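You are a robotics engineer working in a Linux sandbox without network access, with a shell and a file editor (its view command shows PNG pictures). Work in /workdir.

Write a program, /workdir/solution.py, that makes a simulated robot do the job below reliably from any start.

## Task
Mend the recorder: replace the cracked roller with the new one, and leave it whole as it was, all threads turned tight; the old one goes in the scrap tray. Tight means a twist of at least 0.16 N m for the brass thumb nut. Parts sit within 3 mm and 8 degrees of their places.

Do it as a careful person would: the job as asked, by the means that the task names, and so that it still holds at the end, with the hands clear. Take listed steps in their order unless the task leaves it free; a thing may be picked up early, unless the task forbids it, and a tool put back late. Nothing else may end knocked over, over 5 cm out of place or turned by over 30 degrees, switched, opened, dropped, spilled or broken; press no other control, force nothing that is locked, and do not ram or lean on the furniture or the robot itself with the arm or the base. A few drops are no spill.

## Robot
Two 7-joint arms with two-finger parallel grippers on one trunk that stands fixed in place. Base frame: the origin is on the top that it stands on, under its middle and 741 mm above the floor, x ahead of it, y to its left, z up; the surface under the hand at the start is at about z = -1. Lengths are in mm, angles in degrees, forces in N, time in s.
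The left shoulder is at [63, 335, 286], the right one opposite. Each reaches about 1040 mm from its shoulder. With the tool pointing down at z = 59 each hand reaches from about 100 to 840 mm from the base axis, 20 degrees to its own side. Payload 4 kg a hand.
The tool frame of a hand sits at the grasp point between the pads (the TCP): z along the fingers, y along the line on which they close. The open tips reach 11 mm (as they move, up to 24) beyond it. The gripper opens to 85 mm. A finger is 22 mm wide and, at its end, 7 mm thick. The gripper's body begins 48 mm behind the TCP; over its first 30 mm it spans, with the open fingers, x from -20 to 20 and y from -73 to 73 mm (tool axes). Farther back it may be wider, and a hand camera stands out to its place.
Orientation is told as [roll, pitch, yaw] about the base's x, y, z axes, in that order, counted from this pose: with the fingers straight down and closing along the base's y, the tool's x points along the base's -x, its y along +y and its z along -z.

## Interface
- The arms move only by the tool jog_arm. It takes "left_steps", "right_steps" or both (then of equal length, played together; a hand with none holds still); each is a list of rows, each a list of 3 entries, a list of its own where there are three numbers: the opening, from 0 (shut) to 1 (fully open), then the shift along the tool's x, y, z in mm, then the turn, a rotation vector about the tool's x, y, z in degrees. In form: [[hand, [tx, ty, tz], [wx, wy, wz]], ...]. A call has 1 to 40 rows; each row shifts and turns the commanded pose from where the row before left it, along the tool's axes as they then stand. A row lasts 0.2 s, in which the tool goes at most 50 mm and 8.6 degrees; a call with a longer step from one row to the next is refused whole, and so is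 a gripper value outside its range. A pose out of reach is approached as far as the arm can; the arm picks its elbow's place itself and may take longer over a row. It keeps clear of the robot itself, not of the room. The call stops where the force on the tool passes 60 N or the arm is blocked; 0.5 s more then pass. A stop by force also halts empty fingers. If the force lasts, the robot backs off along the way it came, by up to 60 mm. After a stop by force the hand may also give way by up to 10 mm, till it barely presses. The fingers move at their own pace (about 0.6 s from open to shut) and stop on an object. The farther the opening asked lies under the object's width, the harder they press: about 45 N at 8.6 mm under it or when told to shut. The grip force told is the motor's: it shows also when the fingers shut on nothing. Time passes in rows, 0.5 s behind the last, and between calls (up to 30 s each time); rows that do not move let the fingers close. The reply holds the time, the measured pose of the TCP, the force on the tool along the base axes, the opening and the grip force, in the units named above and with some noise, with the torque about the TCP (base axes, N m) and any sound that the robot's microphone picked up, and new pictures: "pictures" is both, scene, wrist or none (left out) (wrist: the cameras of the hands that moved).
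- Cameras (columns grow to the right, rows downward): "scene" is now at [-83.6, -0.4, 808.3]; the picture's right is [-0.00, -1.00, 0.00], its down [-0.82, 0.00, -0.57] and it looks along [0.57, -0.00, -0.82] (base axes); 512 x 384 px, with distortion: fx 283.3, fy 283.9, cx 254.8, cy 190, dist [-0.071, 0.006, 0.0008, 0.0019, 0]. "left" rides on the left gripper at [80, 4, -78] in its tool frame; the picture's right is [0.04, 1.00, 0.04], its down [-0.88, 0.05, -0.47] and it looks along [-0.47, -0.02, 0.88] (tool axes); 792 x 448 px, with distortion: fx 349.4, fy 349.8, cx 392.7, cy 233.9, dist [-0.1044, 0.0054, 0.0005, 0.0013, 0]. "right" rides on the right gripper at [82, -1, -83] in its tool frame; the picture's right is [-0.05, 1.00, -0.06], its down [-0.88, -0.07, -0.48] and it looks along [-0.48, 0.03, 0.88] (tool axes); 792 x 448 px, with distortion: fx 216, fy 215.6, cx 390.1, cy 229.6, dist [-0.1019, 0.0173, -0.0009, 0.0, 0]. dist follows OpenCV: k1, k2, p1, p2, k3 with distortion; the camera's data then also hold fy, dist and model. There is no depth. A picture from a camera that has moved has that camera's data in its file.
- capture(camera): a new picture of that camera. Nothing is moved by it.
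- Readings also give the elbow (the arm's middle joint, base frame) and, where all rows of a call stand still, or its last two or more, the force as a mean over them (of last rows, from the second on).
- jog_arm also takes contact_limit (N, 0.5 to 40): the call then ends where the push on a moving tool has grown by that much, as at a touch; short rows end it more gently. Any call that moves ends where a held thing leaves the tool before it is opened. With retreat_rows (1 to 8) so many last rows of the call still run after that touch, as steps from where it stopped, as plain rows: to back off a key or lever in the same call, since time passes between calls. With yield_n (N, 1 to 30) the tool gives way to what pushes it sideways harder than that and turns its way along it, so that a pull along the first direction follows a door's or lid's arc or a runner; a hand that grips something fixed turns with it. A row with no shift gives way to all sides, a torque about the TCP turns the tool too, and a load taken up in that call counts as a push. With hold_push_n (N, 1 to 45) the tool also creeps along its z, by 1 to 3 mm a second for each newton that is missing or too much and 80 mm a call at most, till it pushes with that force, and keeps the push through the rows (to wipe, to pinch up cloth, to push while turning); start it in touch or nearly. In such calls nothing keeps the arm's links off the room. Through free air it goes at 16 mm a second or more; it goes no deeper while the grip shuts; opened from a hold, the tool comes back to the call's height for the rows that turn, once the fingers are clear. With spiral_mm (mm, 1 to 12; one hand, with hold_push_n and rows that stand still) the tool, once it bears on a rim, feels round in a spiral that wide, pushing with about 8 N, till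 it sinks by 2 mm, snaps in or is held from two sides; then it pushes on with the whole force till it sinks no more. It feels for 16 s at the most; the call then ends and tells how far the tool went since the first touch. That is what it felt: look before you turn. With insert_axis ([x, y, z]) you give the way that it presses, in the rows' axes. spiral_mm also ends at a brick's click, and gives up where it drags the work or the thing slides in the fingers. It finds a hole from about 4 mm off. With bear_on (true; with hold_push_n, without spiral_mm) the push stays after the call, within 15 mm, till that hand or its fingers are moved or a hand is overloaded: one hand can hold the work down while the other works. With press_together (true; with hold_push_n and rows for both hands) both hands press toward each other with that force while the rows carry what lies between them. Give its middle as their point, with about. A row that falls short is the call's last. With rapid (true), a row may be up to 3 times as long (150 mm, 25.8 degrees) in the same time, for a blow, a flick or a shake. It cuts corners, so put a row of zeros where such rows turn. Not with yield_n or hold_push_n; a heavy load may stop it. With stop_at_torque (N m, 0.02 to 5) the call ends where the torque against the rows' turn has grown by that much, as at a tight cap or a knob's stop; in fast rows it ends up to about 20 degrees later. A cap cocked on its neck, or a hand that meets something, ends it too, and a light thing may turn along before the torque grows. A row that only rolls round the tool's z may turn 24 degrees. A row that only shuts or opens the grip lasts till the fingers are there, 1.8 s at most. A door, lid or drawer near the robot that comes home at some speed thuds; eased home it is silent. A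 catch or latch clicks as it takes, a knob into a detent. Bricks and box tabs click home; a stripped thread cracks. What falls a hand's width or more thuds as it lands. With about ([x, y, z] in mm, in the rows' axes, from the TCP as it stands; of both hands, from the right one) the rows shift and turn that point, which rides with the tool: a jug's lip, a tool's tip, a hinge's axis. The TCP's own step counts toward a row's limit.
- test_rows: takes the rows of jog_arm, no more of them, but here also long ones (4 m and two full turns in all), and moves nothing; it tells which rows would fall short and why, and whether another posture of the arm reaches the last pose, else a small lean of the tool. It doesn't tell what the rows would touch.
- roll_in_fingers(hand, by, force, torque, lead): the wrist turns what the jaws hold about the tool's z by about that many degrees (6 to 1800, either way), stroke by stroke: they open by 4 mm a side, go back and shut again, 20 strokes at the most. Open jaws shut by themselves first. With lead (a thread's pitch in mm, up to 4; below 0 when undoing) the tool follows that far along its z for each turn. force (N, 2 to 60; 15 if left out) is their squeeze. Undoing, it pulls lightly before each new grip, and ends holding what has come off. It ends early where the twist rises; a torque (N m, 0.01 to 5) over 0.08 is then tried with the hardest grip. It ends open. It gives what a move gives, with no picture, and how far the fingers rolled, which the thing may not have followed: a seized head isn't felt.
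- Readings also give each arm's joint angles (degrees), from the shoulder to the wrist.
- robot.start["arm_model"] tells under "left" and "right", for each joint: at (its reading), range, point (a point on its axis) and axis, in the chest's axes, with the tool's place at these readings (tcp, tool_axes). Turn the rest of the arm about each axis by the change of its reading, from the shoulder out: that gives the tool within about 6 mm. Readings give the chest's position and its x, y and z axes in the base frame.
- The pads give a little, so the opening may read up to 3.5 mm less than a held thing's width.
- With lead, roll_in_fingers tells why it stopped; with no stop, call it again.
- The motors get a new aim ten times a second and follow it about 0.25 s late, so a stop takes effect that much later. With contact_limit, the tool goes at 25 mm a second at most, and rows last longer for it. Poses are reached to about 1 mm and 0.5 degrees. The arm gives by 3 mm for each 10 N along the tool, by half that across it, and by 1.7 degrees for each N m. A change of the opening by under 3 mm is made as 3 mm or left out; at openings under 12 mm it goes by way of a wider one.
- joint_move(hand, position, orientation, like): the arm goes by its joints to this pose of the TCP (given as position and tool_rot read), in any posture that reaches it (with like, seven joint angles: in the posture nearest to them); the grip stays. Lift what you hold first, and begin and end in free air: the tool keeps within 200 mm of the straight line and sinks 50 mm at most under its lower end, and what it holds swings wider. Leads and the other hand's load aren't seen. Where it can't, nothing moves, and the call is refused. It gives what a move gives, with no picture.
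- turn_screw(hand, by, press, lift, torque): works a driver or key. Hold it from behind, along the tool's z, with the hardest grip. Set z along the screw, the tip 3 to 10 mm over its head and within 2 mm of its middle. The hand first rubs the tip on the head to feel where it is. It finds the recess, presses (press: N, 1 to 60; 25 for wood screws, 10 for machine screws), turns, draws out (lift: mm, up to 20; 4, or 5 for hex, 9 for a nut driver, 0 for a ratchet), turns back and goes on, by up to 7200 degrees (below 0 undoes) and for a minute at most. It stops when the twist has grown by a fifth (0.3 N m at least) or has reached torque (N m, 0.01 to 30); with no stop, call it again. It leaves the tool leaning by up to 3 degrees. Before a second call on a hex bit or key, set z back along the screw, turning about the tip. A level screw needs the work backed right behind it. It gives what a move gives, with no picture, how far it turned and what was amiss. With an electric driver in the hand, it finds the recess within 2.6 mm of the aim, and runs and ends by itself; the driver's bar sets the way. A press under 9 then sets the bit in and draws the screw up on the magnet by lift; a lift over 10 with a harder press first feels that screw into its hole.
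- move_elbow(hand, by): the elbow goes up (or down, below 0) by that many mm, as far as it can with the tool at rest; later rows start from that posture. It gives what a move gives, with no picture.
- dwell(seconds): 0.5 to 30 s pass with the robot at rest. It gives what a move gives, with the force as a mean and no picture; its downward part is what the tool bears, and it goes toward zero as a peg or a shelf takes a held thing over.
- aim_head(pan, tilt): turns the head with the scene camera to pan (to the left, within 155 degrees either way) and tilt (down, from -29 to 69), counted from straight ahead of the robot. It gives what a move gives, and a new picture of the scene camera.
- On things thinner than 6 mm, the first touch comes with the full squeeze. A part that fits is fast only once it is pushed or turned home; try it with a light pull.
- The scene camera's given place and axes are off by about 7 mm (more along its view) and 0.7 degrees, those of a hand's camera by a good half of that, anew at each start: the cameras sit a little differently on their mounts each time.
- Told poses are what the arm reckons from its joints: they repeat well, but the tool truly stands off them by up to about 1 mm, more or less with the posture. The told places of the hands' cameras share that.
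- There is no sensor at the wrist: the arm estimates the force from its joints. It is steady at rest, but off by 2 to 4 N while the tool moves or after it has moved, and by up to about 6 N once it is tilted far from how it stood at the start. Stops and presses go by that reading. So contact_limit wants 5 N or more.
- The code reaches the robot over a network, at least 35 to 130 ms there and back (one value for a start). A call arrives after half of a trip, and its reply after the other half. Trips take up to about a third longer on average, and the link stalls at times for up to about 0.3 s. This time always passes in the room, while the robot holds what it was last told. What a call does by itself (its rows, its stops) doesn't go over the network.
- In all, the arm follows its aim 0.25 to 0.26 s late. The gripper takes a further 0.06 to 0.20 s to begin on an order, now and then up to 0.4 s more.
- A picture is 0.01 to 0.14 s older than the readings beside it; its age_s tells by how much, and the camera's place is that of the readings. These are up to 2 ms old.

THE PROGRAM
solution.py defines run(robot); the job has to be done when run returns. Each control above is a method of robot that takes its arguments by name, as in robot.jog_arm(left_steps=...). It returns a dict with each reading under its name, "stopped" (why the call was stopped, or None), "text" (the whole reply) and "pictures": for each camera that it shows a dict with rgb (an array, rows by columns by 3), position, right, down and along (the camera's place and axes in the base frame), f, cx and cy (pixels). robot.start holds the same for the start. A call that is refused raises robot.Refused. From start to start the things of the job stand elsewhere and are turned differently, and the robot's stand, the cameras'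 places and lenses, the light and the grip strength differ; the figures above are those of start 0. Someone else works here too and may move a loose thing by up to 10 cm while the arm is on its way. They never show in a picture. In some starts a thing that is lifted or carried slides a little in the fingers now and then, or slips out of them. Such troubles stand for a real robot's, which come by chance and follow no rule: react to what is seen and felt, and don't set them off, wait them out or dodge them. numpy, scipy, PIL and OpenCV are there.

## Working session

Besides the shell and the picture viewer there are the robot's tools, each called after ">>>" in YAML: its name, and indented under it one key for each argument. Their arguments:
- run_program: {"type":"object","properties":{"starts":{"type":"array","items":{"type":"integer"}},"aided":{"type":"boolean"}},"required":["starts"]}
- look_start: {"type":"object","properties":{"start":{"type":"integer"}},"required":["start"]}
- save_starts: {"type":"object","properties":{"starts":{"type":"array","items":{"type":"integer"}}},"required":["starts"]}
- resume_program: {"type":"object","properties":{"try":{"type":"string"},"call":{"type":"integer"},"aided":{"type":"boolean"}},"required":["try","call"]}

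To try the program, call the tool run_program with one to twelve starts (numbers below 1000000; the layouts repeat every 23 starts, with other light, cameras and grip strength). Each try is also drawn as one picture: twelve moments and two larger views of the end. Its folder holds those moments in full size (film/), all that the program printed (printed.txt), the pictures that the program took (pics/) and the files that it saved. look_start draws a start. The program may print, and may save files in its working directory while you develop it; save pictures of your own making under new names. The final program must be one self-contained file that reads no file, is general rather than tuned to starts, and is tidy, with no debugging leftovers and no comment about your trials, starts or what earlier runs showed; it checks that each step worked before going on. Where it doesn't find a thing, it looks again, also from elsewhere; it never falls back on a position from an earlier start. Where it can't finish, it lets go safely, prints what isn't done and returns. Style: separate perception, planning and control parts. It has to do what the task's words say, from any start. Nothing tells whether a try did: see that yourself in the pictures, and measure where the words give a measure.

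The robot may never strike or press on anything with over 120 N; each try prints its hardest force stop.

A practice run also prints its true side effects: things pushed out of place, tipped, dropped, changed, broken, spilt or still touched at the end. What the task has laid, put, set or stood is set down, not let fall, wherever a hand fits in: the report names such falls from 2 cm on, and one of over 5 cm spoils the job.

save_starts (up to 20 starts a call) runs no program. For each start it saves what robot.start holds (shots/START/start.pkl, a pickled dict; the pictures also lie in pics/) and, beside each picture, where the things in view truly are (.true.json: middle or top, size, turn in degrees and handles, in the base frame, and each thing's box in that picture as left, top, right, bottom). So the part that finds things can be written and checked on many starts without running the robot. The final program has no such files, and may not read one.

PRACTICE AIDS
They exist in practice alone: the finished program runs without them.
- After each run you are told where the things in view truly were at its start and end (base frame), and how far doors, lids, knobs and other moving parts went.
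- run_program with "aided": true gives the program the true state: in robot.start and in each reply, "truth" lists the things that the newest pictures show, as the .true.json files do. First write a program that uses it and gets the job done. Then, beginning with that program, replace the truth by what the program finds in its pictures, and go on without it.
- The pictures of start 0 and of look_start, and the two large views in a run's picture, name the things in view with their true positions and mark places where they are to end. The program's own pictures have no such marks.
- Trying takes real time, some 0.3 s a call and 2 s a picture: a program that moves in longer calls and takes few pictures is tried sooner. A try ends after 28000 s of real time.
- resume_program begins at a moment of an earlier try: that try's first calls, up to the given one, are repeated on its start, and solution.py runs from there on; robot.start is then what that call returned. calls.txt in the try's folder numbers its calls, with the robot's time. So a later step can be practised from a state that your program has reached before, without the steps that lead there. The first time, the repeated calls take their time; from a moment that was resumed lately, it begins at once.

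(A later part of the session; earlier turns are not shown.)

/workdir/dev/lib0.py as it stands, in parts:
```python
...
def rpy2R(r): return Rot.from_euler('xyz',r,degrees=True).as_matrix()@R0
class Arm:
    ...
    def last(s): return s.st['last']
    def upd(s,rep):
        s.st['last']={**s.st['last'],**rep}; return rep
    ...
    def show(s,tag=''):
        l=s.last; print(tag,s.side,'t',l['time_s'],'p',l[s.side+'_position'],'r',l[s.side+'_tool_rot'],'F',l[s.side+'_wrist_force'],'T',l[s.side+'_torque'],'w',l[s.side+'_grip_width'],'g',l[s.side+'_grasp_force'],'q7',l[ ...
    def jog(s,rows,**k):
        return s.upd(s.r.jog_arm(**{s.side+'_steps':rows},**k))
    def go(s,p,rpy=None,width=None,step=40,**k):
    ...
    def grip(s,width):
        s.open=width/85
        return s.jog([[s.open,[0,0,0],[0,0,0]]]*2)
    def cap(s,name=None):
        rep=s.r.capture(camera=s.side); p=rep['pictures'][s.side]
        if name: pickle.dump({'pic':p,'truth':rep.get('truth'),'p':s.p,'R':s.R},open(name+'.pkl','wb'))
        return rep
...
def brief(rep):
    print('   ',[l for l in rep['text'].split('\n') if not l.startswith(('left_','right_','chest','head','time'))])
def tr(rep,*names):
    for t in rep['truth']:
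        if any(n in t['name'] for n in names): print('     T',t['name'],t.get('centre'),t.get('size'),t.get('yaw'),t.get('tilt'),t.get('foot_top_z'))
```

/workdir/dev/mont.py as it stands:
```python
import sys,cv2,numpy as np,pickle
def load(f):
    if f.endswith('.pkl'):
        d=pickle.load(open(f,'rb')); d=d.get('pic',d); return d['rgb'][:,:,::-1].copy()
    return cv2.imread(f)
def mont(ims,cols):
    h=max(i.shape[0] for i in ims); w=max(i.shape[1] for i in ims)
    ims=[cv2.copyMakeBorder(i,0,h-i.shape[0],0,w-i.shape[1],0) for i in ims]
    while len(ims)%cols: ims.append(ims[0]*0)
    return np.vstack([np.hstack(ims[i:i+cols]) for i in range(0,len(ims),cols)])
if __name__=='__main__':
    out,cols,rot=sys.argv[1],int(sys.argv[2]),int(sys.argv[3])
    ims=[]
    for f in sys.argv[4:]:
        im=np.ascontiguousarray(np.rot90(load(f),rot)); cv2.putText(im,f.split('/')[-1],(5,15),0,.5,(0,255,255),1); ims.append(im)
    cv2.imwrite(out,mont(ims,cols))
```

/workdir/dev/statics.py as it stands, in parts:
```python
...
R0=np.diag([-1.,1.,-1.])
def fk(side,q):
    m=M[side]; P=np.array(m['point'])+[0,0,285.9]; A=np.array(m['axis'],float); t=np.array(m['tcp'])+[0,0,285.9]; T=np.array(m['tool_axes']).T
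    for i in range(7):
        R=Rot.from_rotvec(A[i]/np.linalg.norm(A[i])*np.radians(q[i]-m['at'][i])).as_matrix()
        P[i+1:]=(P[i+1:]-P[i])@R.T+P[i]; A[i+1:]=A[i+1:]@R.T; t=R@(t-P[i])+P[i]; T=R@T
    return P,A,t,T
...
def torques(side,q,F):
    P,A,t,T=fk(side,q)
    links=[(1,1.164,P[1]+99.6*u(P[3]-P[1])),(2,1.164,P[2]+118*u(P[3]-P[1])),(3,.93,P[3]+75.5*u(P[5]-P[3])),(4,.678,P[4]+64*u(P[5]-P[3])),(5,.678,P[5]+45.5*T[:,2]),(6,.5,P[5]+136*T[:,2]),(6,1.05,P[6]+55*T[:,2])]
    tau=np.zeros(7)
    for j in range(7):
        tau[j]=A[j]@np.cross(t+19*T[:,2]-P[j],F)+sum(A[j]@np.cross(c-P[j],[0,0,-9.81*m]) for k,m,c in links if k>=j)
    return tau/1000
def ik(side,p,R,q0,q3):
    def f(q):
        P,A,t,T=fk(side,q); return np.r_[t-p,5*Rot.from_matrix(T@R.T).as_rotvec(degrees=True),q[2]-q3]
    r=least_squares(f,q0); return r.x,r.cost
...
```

View /workdir/tmp/a.png

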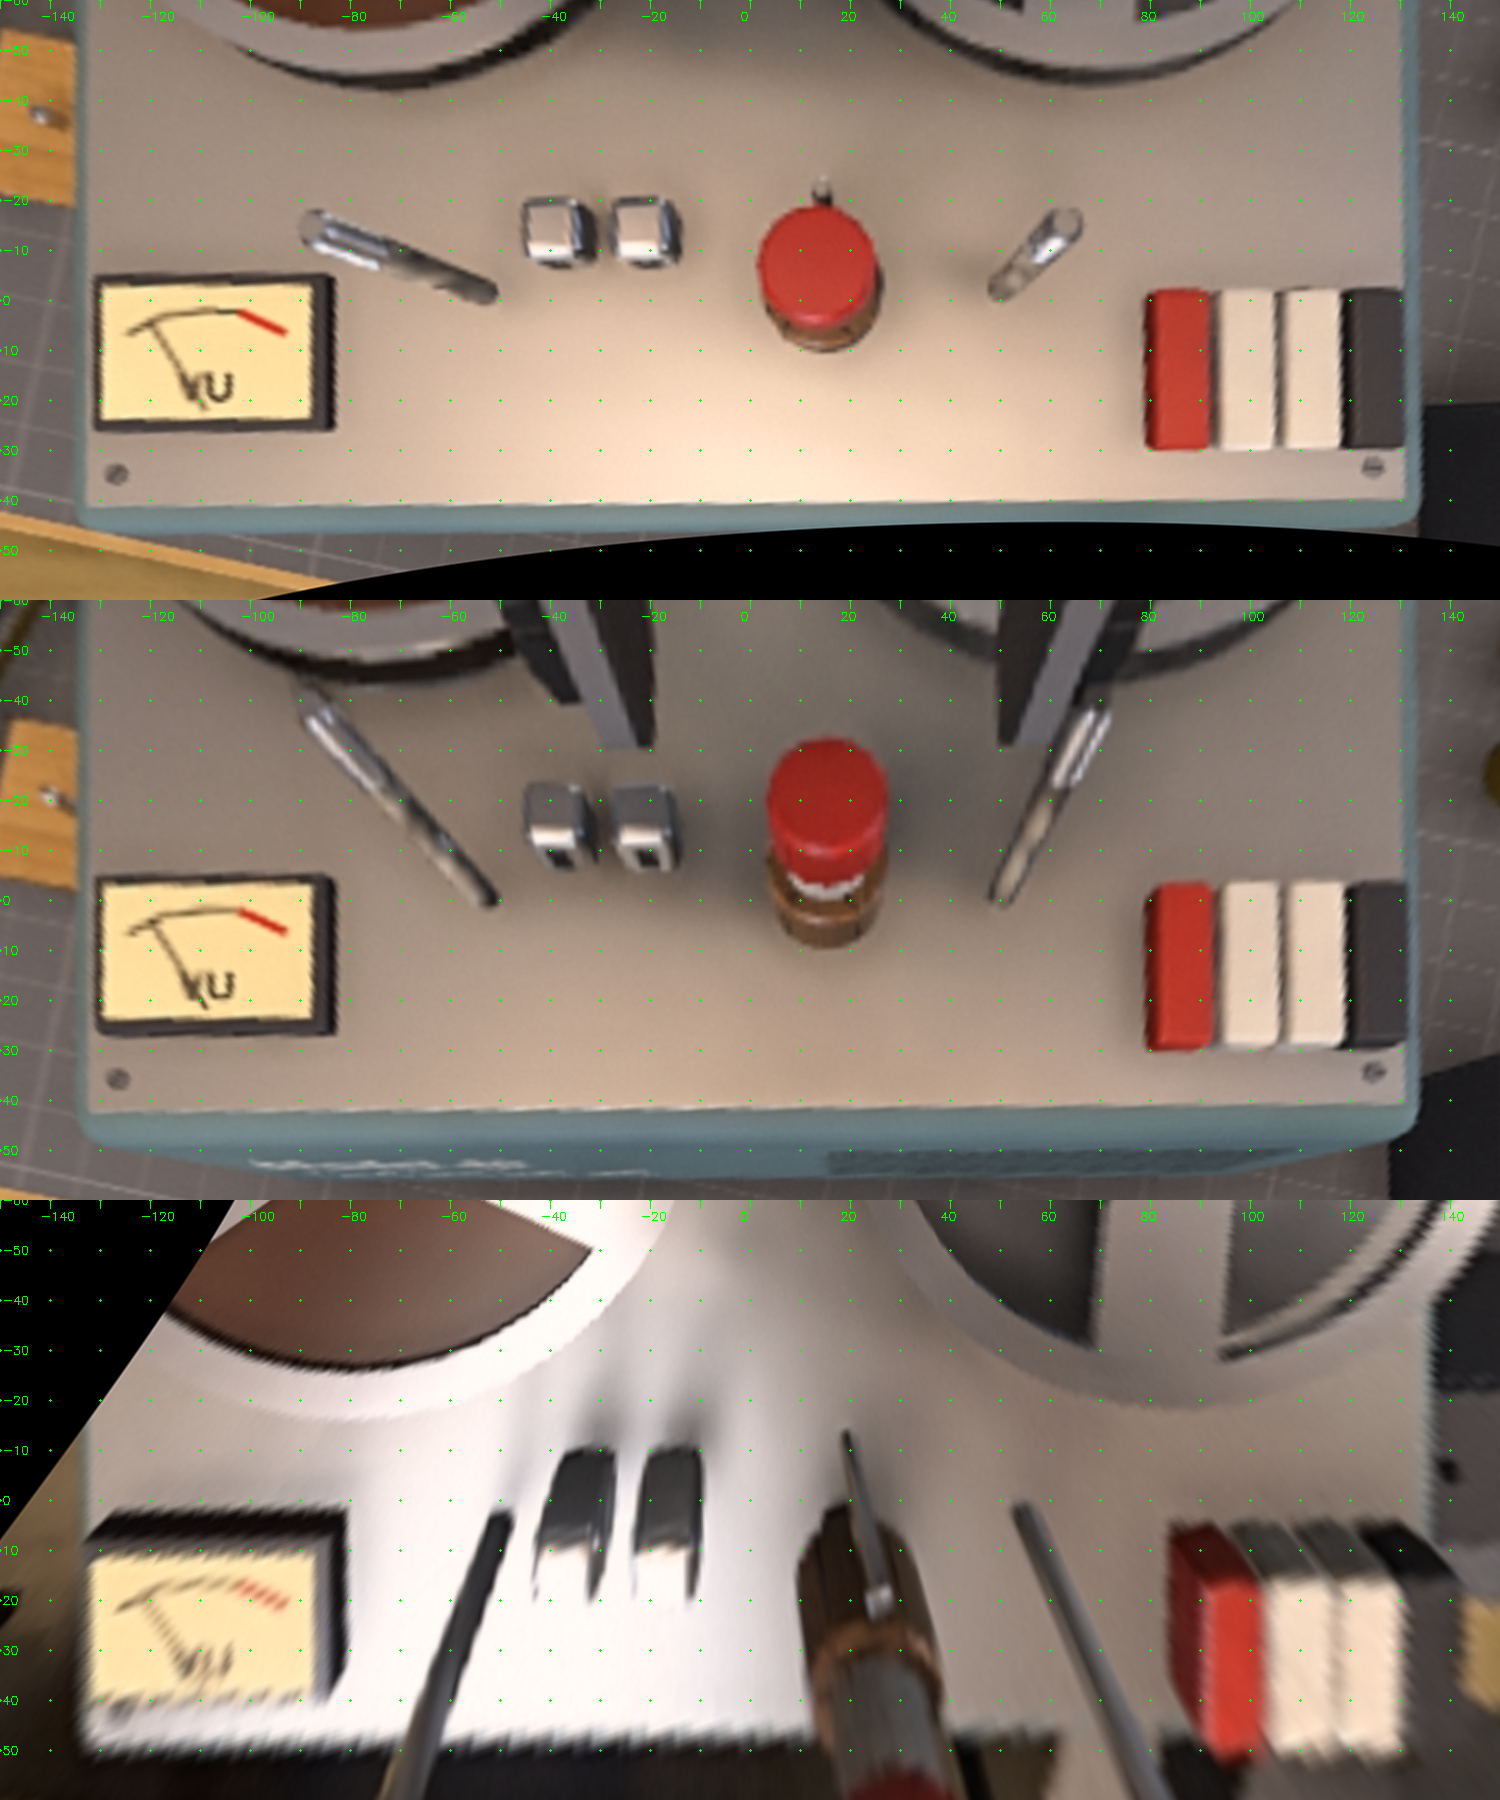

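```bash
cd /workdir; python3 - <<'E'
import sys; sys.path.insert(0,'dev')
from statics import *
np.set_printoptions(precision=1,suppress=True,linewidth=150)
for tilt in (30,35,40):
  R=Rot.from_euler('xyz',[0,tilt,97],degrees=True).as_matrix()@R0
  for q3 in (-50,-65,-80):
    for z in (109,180):
        p=np.array([579,0,z])-18*R[:,2]
        q,c=ik('left',p,R,[0,50,q3,80,20,60,60],q3)
        g=torques('left',q,np.zeros(3)); e=torques('left',q,np.array([0,0,-1.]))-g
        print(tilt,q3,p,q,fk('left',q)[0][3],((np.array([36,36,36,36,9,9,9])-g*np.sign(e))/np.maximum(abs(e),1e-2))[1:6])
E
cat dev/lib0.py > solution.py; cat >> solution.py <<'E'
def run(robot):
    st={'last':robot.start}
    L=Arm(robot,'left',st); Rr=Arm(robot,'right',st)
    S=[578.7,0]; Y=[0,35,97]; z=rpy2R(Y)[:,2]
    L.go([*S,260],width=30)
    L.upd(robot.joint_move(hand='left',position=[578,10,240],orientation=Y,like=[-20,45,-65,95,20,60,50])); L.show(); print(L.last['left_joint angles'],L.last['left_elbow'])
    Rr.upd(robot.joint_move(hand='right',position=[450,-300,380],orientation=[0,0,-90],like=[5,20,0,75,0,85,85]))
    G=np.array([*S,109])-18.5*z
    L.go(G+[0,0,50],Y); L.cap('t0'); L.go(G,Y,step=4,contact_limit=8); L.show('at'); L.go(G,Y,contact_limit=8); L.show('at'); print(L.last['left_joint angles'],L.last['left_elbow']); L.cap('t1')
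    U=np.array([-.122,.993,0]); V=np.array([.993,.122,0]); C=np.array([579,-16.5,80])
    H=[30,0,-38]; T=C-14*U-34*V+[0,0,24]
    Rr.go(T+[-60,-80,130],H,width=0); Rr.go(T+[0,0,40],H,step=10,contact_limit=8); Rr.show(); Rr.go(T+[0,0,-3],H,step=1.5,contact_limit=7); Rr.show('touch'); Rr.cap('h0')
    for i in range(6):
        F=np.array(Rr.last['right_wrist_force']); d=(F-[0,0,35])*[.1,.1,.15]; d=np.clip(d,-2.5,2.5)
        Rr.jog([[0,(Rr.R.T@d).tolist(),[0,0,0]]]); Rr.show('press')
    L.grip(0); L.show('cap'); z0=L.p[2]
    up=(L.R.T@[0,0,1.]).tolist()
    for i in range(10):
        rep=L.jog([[0,up,[0,0,0]]]*2); L.show('pull'); print(rep['right_wrist_force'])
        if L.p[2]>z0+4: brief(rep); break
    tr(L.cap('t2'),'cap','tape','board')
E
```

```text
30 -50 [577.9   8.9 124.6] [ -8.2  53.8 -50.   86.1  20.   37.8  47.3] [392.1 385.6 538.4] [ 33.1  86.1 109.6 111.3  70.8]
30 -50 [577.9   8.9 195.6] [ -8.   47.2 -50.   81.7  12.9  46.1  49.9] [361.3 379.8 575.5] [34.3 97.5 89.1 89.1 75.1]
30 -65 [577.9   8.9 124.6] [-13.3  61.4 -65.   85.8  41.3  43.6  31.9] [414.6 423.2 492.7] [ 36.6  67.9 138.  139.9  54.6]
30 -65 [577.9   8.9 195.6] [-13.   54.  -65.   81.5  31.3  49.9  36.7] [386.5 414.7 537.6] [ 37.6  76.1 105.3 109.3  58.4]
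30 -80 [577.9   8.9 124.6] [-16.1  70.8 -80.   85.7  59.7  53.5  20.5] [436.9 449.8 430.2] [ 38.5  57.6 208.7 183.4  48.6]
30 -80 [577.9   8.9 195.6] [-15.7  62.7 -80.   81.3  49.2  57.5  25.1] [414.4 440.9 484.1] [ 39.2  63.1 141.3 142.1  50.6]
35 -50 [577.7  10.2 123.7] [-11.2  54.5 -50.   89.   13.3  32.7  55.2] [391.7 403.7 534.2] [ 35.6  79.8 114.3  97.5  73.7]
35 -50 [577.7  10.2 194.7] [-11.1  47.4 -50.   85.1   6.4  41.   57. ] [359.2 396.6 574.3] [37.  90.8 90.6 76.6 77.8]
35 -65 [577.7  10.2 123.7] [-16.5  62.3 -65.   88.7  38.2  37.8  36.3] [412.2 443.8 486.4] [ 40.   63.3 144.9 121.3  49.3]
35 -65 [577.7  10.2 194.7] [-16.4  54.5 -65.   84.8  27.1  44.   41.5] [383.1 434.3 534.7] [ 41.3  71.  106.7  93.5  53.8]
35 -80 [577.7  10.2 123.7] [-19.4  72.2 -80.   88.6  58.8  47.8  22.7] [432.5 472.3 420.7] [ 42.4  53.9 223.4 156.3  41.8]
35 -80 [577.7  10.2 194.7] [-19.2  63.6 -80.   84.7  47.1  51.4  27.7] [409.9 463.2 478.3] [ 43.4  58.8 142.8 120.9  44. ]
40 -50 [577.6  11.5 122.8] [-14.1  55.7 -50.   91.5   4.9  28.4  65.2] [392.6 421.3 527. ] [ 38.2  74.2 122.2  88.4  91.8]
40 -50 [577.6  11.5 193.8] [-14.1  48.1 -50.   88.1  -1.3  36.7  65.7] [358.8 412.8 570.4] [39.8 84.6 94.  68.2 93.5]
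40 -65 [577.6  11.5 122.8] [-19.5  63.8 -65.   91.2  34.2  32.5  41.9] [410.6 463.6 476.7] [ 43.5  59.2 157.3 108.4  47.3]
40 -65 [577.6  11.5 193.8] [-19.5  55.5 -65.   87.9  22.3  38.6  47.3] [381.  453.  528.8] [ 45.1  66.4 110.8  82.7  52.9]
40 -80 [577.6  11.5 122.8] [-22.4  74.  -80.   91.1  57.7  42.5  25.4] [428.3 493.4 407.8] [ 46.6  50.7 252.  136.3  37.2]
40 -80 [577.6  11.5 193.8] [-22.4  65.  -80.   87.8  45.   45.7  30.8] [406.2 484.1 469.2] [ 47.9  55.1 149.2 106.   39.7]
```

>>> resume_program:
  try: "runs/011_start0"
  call: 153
  aided: true

```text
start 0: the program ran to its end; ended at 490 s after 28 calls; force stops 0; side effects: reel deck is still touched; reel cap is still touched; picture: runs/019_start0/film.png
truly, at the start (base frame, mm): new roller middle [497.0, -197.0, 16.0], turned -45.0 degrees; head cover middle [579.0, -16.0, 100.0], turned 97.0 degrees; brass thumb nut middle [586.0, -68.0, 126.0], turned 97.0 degrees; brass thumb nut middle [573.0, 36.0, 126.0], turned 97.0 degrees; reel scrap top [483.0, -296.0, 14.0], turned 156.0 degrees; recorder leaflet middle [209.0, -10.0, 124.0], turned 92.0 degrees; reel tape recorder middle [522.0, -23.0, 70.0], turned 97.0 degrees; scrap tray middle [483.0, -296.0, 21.0], turned 156.0 degrees; tour t-shirt middle [275.0, -465.0, 34.0], its own corners (two of the hem, then the upper outer ends) [[255.0, -403.0, 0.0], [298.0, -457.0, 0.0], [255.0, -569.0, 0.0], [234.0, -485.0, 0.0]], the middle of its top edge [251.0, -478.0, 75.0], 17% lying open; recorder project board middle [535.0, 1.0, 11.0], turned 85.0 degrees
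truly, at the end (base frame, mm): new roller middle [498.0, -197.0, 16.0], turned -45.0 degrees; roller spacer middle [579.0, 0.0, 100.0], turned 97.0 degrees; head cover middle [592.0, 240.0, 30.0], turned 97.0 degrees; roller cap middle [579.0, 0.0, 122.0], turned 96.0 degrees; brass thumb nut middle [442.0, 199.0, 16.0], turned -30.0 degrees; brass thumb nut middle [481.0, 198.0, 16.0], turned 0.0 degrees; cracked roller middle [580.0, 0.0, 91.0], turned 97.0 degrees; reel scrap top [483.0, -296.0, 14.0], turned 156.0 degrees; reel tape recorder middle [522.0, -24.0, 70.0], turned 97.0 degrees; recorder project board middle [535.0, 0.0, 11.0], turned 85.0 degrees; scrap tray middle [483.0, -296.0, 21.0], turned 156.0 degrees; recorder leaflet middle [209.0, -10.0, 124.0], turned 92.0 degrees
3 q7 128.3 stopped in row 24 (right hand): the force on the tool changed by as mu
press right t 475.2 p [547.6, -33.6, 112.6] r [30.1, -0.2, -38.2] F [-2.4, -1.2, 4.3] T [-0.03, -0.04, 0.19] w 0.0 g 34.4 q7 128.3 
press right t 476.1 p [547.5, -33.6, 112.5] r [30.3, -0.4, -38.2] F [-2.8, -1.9, 8.6] T [0.0, -0.07, 0.16] w 0.0 g 34.2 q7 128.3 
press right t 476.9 p [547.5, -33.7, 112.4] r [30.5, -0.4, -38.2] F [-3.8, -1.3, 11.3] T [-0.02, -0.13, 0.17] w 0.0 g 34.1 q7 128.4 
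press right t 477.6 p [547.5, -33.7, 112.4] r [30.7, -0.2, -38.1] F [-4.9, -3.4, 16.0] T [0.01, -0.19, 0.18] w 0.0 g 34.3 q7 128.6 
press right t 478.4 p [547.4, -33.7, 112.3] r [30.9, -0.4, -38.1] F [-4.6, -3.7, 18.7] T [0.0, -0.17, 0.19] w 0.0 g 33.9 q7 128.5 
press right t 479.3 p [547.4, -33.7, 112.2] r [31.1, -0.6, -38.2] F [-6.3, -4.9, 23.8] T [0.0, -0.23, 0.19] w 0.0 g 33.8 q7 128.5 
cap left t 480.7 p [577.6, 10.8, 125.5] r [-0.1, 35.0, 96.9] F [0.3, 0.0, -0.9] T [-0.07, 0.14, -0.07] w 18.5 g 44.7 q7 52.1 
pull left t 481.7 p [577.7, 10.8, 125.6] r [-0.1, 35.0, 96.9] F [1.7, -1.1, -5.2] T [-0.05, 0.1, -0.05] w 18.5 g 45.1 q7 52.0 
[-6.2, -4.7, 23.9]
pull left t 482.7 p [577.7, 10.8, 125.6] r [0.0, 34.8, 97.0] F [1.4, 0.1, -9.8] T [0.02, 0.12, -0.05] w 18.5 g 44.7 q7 51.9 
[-6.3, -4.7, 23.8]
pull left t 483.7 p [577.7, 10.7, 125.7] r [0.0, 34.7, 97.0] F [1.5, 1.1, -15.9] T [0.1, 0.14, -0.03] w 18.5 g 44.5 q7 51.8 
[-6.2, -4.5, 23.9]
pull left t 484.7 p [577.8, 10.7, 125.7] r [0.1, 34.5, 97.1] F [1.9, 0.8, -20.0] T [0.16, 0.14, -0.03] w 18.5 g 44.5 q7 51.7 
[-6.3, -4.7, 24.0]
pull left t 485.7 p [577.8, 10.7, 125.8] r [0.2, 34.4, 97.2] F [2.1, 0.1, -23.2] T [0.22, 0.15, -0.02] w 18.5 g 44.7 q7 51.6 
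[-6.2, -4.6, 24.0]
pull left t 486.7 p [577.7, 10.3, 125.8] r [0.3, 34.2, 97.3] F [2.0, 1.4, -26.2] T [0.27, 0.13, -0.03] w 18.5 g 44.8 q7 51.4 
[-6.2, -4.6, 24.1]
pull left t 487.7 p [577.7, 10.2, 126.1] r [0.4, 34.1, 97.4] F [3.9, -1.3, -30.3] T [0.26, 0.17, -0.02] w 18.5 g 44.4 q7 51.3 
[-6.3, -4.5, 24.3]
pull left t 489.5 p [577.3, 10.4, 139.3] r [0.0, 35.0, 97.0] F [1.3, -0.2, 0.3] T [0.04, 0.27, 0.01] w 18.5 g 44.5 q7 51.8 
[-5.5, -4.5, 24.1]
    ["left joints allow a turn about the tool's z of: [160.0, -280.0]", 'heard: pop']
     T roller cap [579.0, 0.0, 122.0] [19.0, 19.0, 10.0] 96.0 1 [117.0, 128.0]
     T reel tape recorder [522.0, -24.0, 70.0] [281.0, 216.0, 119.0] 97.0 0 [10.0, 129.0]
     T recorder project board [535.0, 0.0, 11.0] [656.0, 300.0, 24.0] 85.0 0 [-1.0, 23.0]
```

```bash
cd /workdir; R=runs/019_start0; head -8 $R/printed.txt; python3 dev/mont.py tmp/a.png 2 0 $R/t0.pkl $R/t1.pkl $R/h0.pkl $R/t2.pkl; tail -3 $R/calls.txt
```

```text
 left t 449.6 p [578.1, 10.1, 239.9] r [0.2, 34.8, 97.1] F [0.4, 1.4, -0.3] T [-0.28, 0.14, -0.22] w 30.5 g 0.0 q7 50.8 
[-13.3, 46.5, -56.8, 80.9, 11.7, 48.0, 50.8] [352.1, 407.0, 579.1]
at left t 459.6 p [577.5, 10.9, 123.5] r [0.1, 34.9, 97.0] F [0.1, 0.0, -0.2] T [0.01, 0.09, 0.05] w 30.5 g 0.0 q7 52.0 
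at left t 460.4 p [577.7, 10.6, 124.1] r [0.0, 35.0, 97.0] F [0.2, 0.0, -0.2] T [0.01, 0.1, 0.04] w 30.5 g 0.1 q7 52.0 
[-12.2, 55.5, -52.4, 88.9, 17.4, 33.3, 52.0] [394.9, 411.1, 528.0]
 right t 468.8 p [545.4, -33.3, 142.5] r [29.9, -0.1, -38.1] F [-0.7, -1.5, 0.5] T [0.07, 0.06, 0.06] w 0.0 g 34.1 q7 127.8 
touch right t 474.3 p [547.6, -33.7, 112.6] r [30.0, -0.1, -38.2] F [-1.3, -1.0, 1.6] T [-0.02, 0.01, 0.18] w 0.0 g 34.3 q7 128.3 stopped in row 24 (right hand): the force on the tool changed by as mu
press right t 475.2 p [547.6, -33.6, 112.6] r [30.1, -0.2, -38.2] F [-2.4, -1.2, 4.3] T [-0.03, -0.04, 0.19] w 0.0 g 34.4 q7 128.3 
179 487.7 s jog_arm
180 489.5 s jog_arm
181 489.6 s capture
```

View /workdir/tmp/a.png

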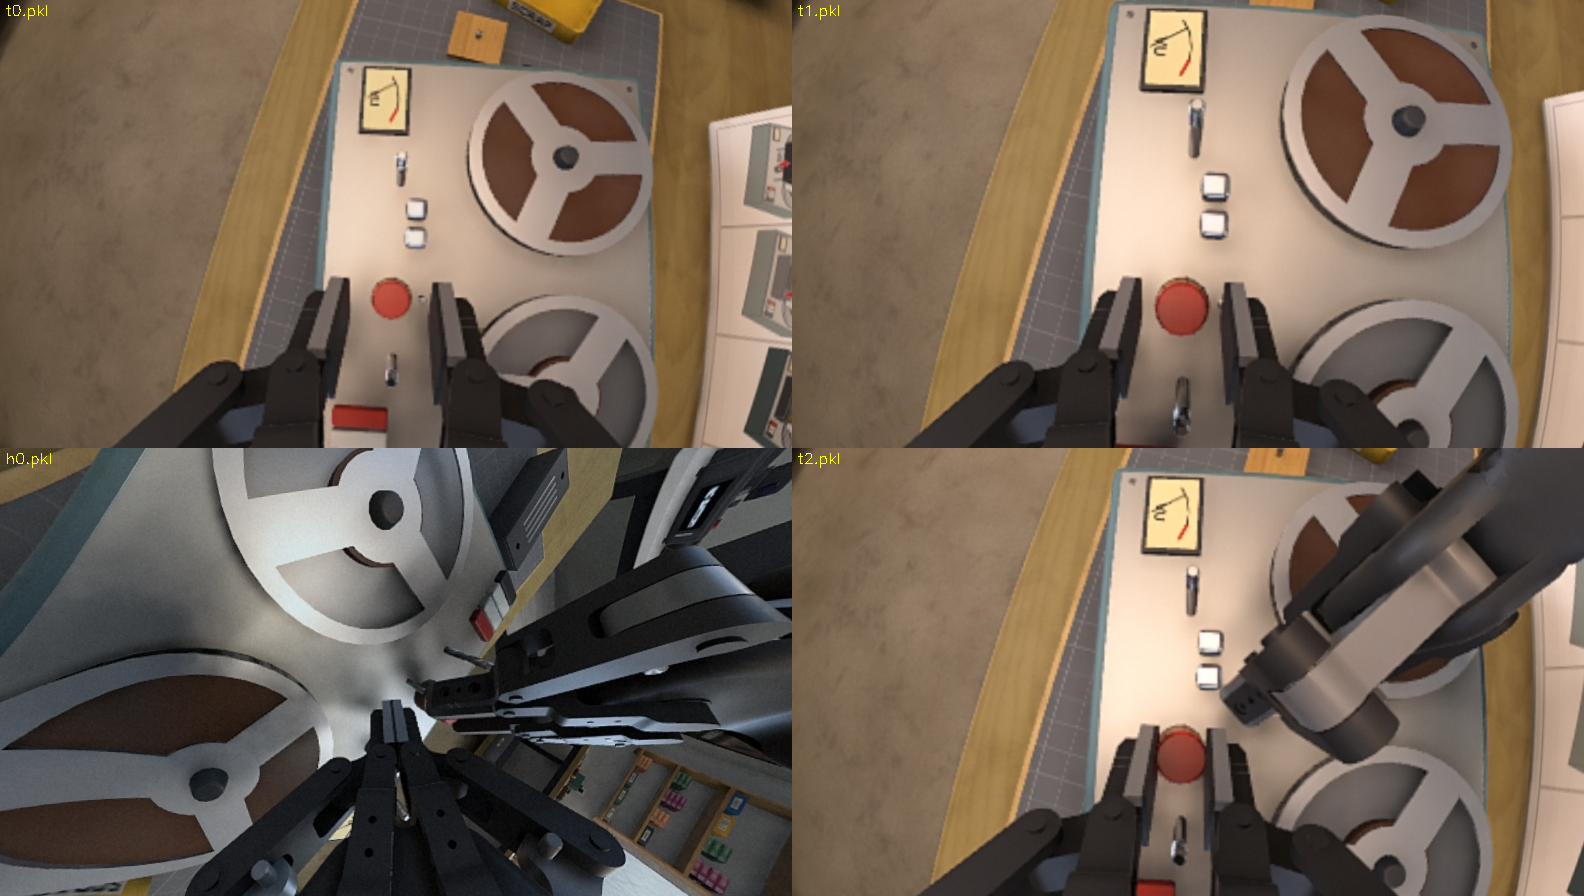

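```bash
cd /workdir; python3 - <<'E'
s=open('runs/016_start0/solution.py').read()
a=s.index("    L.upd(robot.move_elbow")
s=s[:a]+'''    L.open=0; Rr.open=0; S=[579.3,0]
    Rr.go(Rr.p+[0,0,12]); Rr.go(Rr.p+[-60,-80,130]); Rr.go([450,-330,300],[0,0,-90])
    L.go(L.p+[0,0,50],step=10); L.cap('k1')
    L.go([480,250,190]); L.go([480,250,50]); L.go([480,250,25],step=0.8,contact_limit=6); L.show('down tilted'); tr(L.cap('k2'),'cap')
    L.grip(26); L.go([480,250,70]); tr(L.cap('k3'),'cap'); L.go([480,240,175],[0,0,180]); L.upd(robot.move_elbow(hand='left',by=200))
'''+s[s.index("    L.go([*S,175],Y,width=26)"):]
open('solution.py','w').write(s)
E
```

```text
(no output)
```

>>> resume_program:
  try: "runs/019_start0"
  call: 180
  aided: true

```text
start 0: the program ran to its end; ended at 578 s after 60 calls; force stops 0; side effects: none; picture: runs/020_start0/film.png
truly, at the start (base frame, mm): new roller middle [497.0, -197.0, 16.0], turned -45.0 degrees; head cover middle [579.0, -16.0, 100.0], turned 97.0 degrees; brass thumb nut middle [586.0, -68.0, 126.0], turned 97.0 degrees; brass thumb nut middle [573.0, 36.0, 126.0], turned 97.0 degrees; reel scrap top [483.0, -296.0, 14.0], turned 156.0 degrees; recorder leaflet middle [209.0, -10.0, 124.0], turned 92.0 degrees; reel tape recorder middle [522.0, -23.0, 70.0], turned 97.0 degrees; scrap tray middle [483.0, -296.0, 21.0], turned 156.0 degrees; tour t-shirt middle [275.0, -465.0, 34.0], its own corners (two of the hem, then the upper outer ends) [[255.0, -403.0, 0.0], [298.0, -457.0, 0.0], [255.0, -569.0, 0.0], [234.0, -485.0, 0.0]], the middle of its top edge [251.0, -478.0, 75.0], 17% lying open; recorder project board middle [535.0, 1.0, 11.0], turned 85.0 degrees
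truly, at the end (base frame, mm): new roller middle [498.0, -197.0, 16.0], turned -45.0 degrees; roller spacer middle [442.0, 239.0, 14.0], turned 60.0 degrees; head cover middle [592.0, 240.0, 30.0], turned 97.0 degrees; roller cap middle [483.0, 241.0, 15.0], turned 96.0 degrees; brass thumb nut middle [442.0, 197.0, 16.0], turned -30.0 degrees; brass thumb nut middle [481.0, 198.0, 16.0], turned 0.0 degrees; cracked roller middle [483.0, 279.0, 16.0], turned 60.0 degrees; reel scrap top [483.0, -296.0, 14.0], turned 156.0 degrees; reel tape recorder middle [522.0, -24.0, 70.0], turned 97.0 degrees; recorder project board middle [535.0, 0.0, 11.0], turned 85.0 degrees; scrap tray middle [483.0, -296.0, 21.0], turned 156.0 degrees; tour t-shirt middle [275.0, -465.0, 34.0], its own corners (two of the hem, then the upper outer ends) [[255.0, -403.0, 0.0], [298.0, -457.0, 0.0], [255.0, -569.0, 0.0], [234.0, -485.0, 0.0]], the middle of its top edge [251.0, -478.0, 75.0], 17% lying open; recorder leaflet middle [209.0, -10.0, 124.0], turned 92.0 degrees
down tilted left t 506.0 p [481.5, 250.4, 36.2] r [0.0, 35.0, 97.0] F [0.7, 0.6, 1.0] T [-0.14, 0.24, -0.04] w 18.5 g 44.6 q7 74.5 stopped in row 22 (left hand): the force on the tool changed by as muc
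     T roller cap [483.0, 240.0, 19.0] [19.0, 19.0, 10.0] 96.0 1 [14.0, 24.0]
     T roller cap [483.0, 241.0, 15.0] [19.0, 19.0, 10.0] 96.0 0 [10.0, 20.0]
 left t 519.9 p [578.8, -0.6, 122.1] r [0.0, -0.3, -143.0] F [-0.5, 0.6, 0.7] T [-0.17, -0.08, 0.14] w 26.0 g 0.0 q7 -68.6 
spacer left t 521.4 p [578.9, -0.3, 121.9] r [0.0, -0.3, -143.0] F [-0.3, 0.5, 0.9] T [-0.17, -0.06, 0.1] w 14.8 g 16.7 q7 -68.6 
 left t 524.8 p [579.2, 0.4, 149.0] r [0.0, -0.3, -143.0] F [0.0, 0.6, 0.5] T [-0.26, 0.03, -0.06] w 14.8 g 16.8 q7 -68.5 
     T roller spacer [580.0, 1.0, 127.0] [15.0, 14.0, 7.0] 97.0 0 [123.0, 131.0]
     T cracked roller [580.0, 0.0, 91.0] [22.0, 22.0, 11.0] 97.0 0 [85.0, 96.0]
down left t 532.7 p [440.8, 239.4, 35.9] r [0.0, 0.0, 179.9] F [-1.4, 0.6, 1.6] T [-0.04, -0.06, -0.05] w 14.8 g 16.9 q7 -20.4 stopped in row 11 (left hand): the force on the tool changed by as muc
     T roller spacer [442.0, 239.0, 14.0] [15.0, 14.0, 7.0] 60.0 0 [10.0, 18.0]
 left t 543.6 p [578.1, -0.9, 112.6] r [0.3, -0.3, -143.1] F [-0.7, -1.3, 0.2] T [0.05, 0.05, 0.12] w 30.8 g 0.0 q7 -68.5 
roller left t 545.0 p [578.3, -1.0, 111.9] r [0.2, -0.3, -143.0] F [-1.0, -0.4, 0.5] T [-0.02, -0.07, -0.01] w 22.4 g 16.9 q7 -68.5 
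 left t 548.2 p [579.8, -0.0, 149.7] r [0.3, -0.3, -143.1] F [-0.1, -1.0, 0.0] T [0.17, 0.03, -0.16] w 22.4 g 16.4 q7 -68.3 
     T cracked roller [581.0, 1.0, 129.0] [22.0, 22.0, 11.0] 97.0 0 [123.0, 134.0]
down left t 555.8 p [480.4, 279.4, 36.9] r [-0.1, 0.1, -179.8] F [0.2, 0.4, 1.0] T [-0.12, 0.19, -0.01] w 22.4 g 16.6 q7 -13.8 stopped in row 12 (left hand): the force on the tool changed by as muc
     T cracked roller [483.0, 279.0, 16.0] [22.0, 22.0, 11.0] 60.0 0 [10.0, 21.0]
spindle top left t 575.4 p [579.1, -0.3, 133.3] r [-0.3, -0.2, -143.3] F [0.3, -0.3, 1.5] T [0.06, 0.03, 0.02] w 0.0 g 33.6 q7 -68.6 stopped in row 25 (left hand): the force on the tool changed by as muc
```

```bash
cd /workdir; R=runs/020_start0; python3 dev/mont.py tmp/a.png 2 0 $R/sp1.pkl $R/sp2.pkl $R/r1.pkl $R/r2.pkl $R/all.pkl $R/b0.pkl $R/b1.pkl $R/b2.pkl; tail -3 $R/calls.txt
```

```text
238 576.4 s jog_arm
239 578.0 s jog_arm
240 578.1 s capture
```

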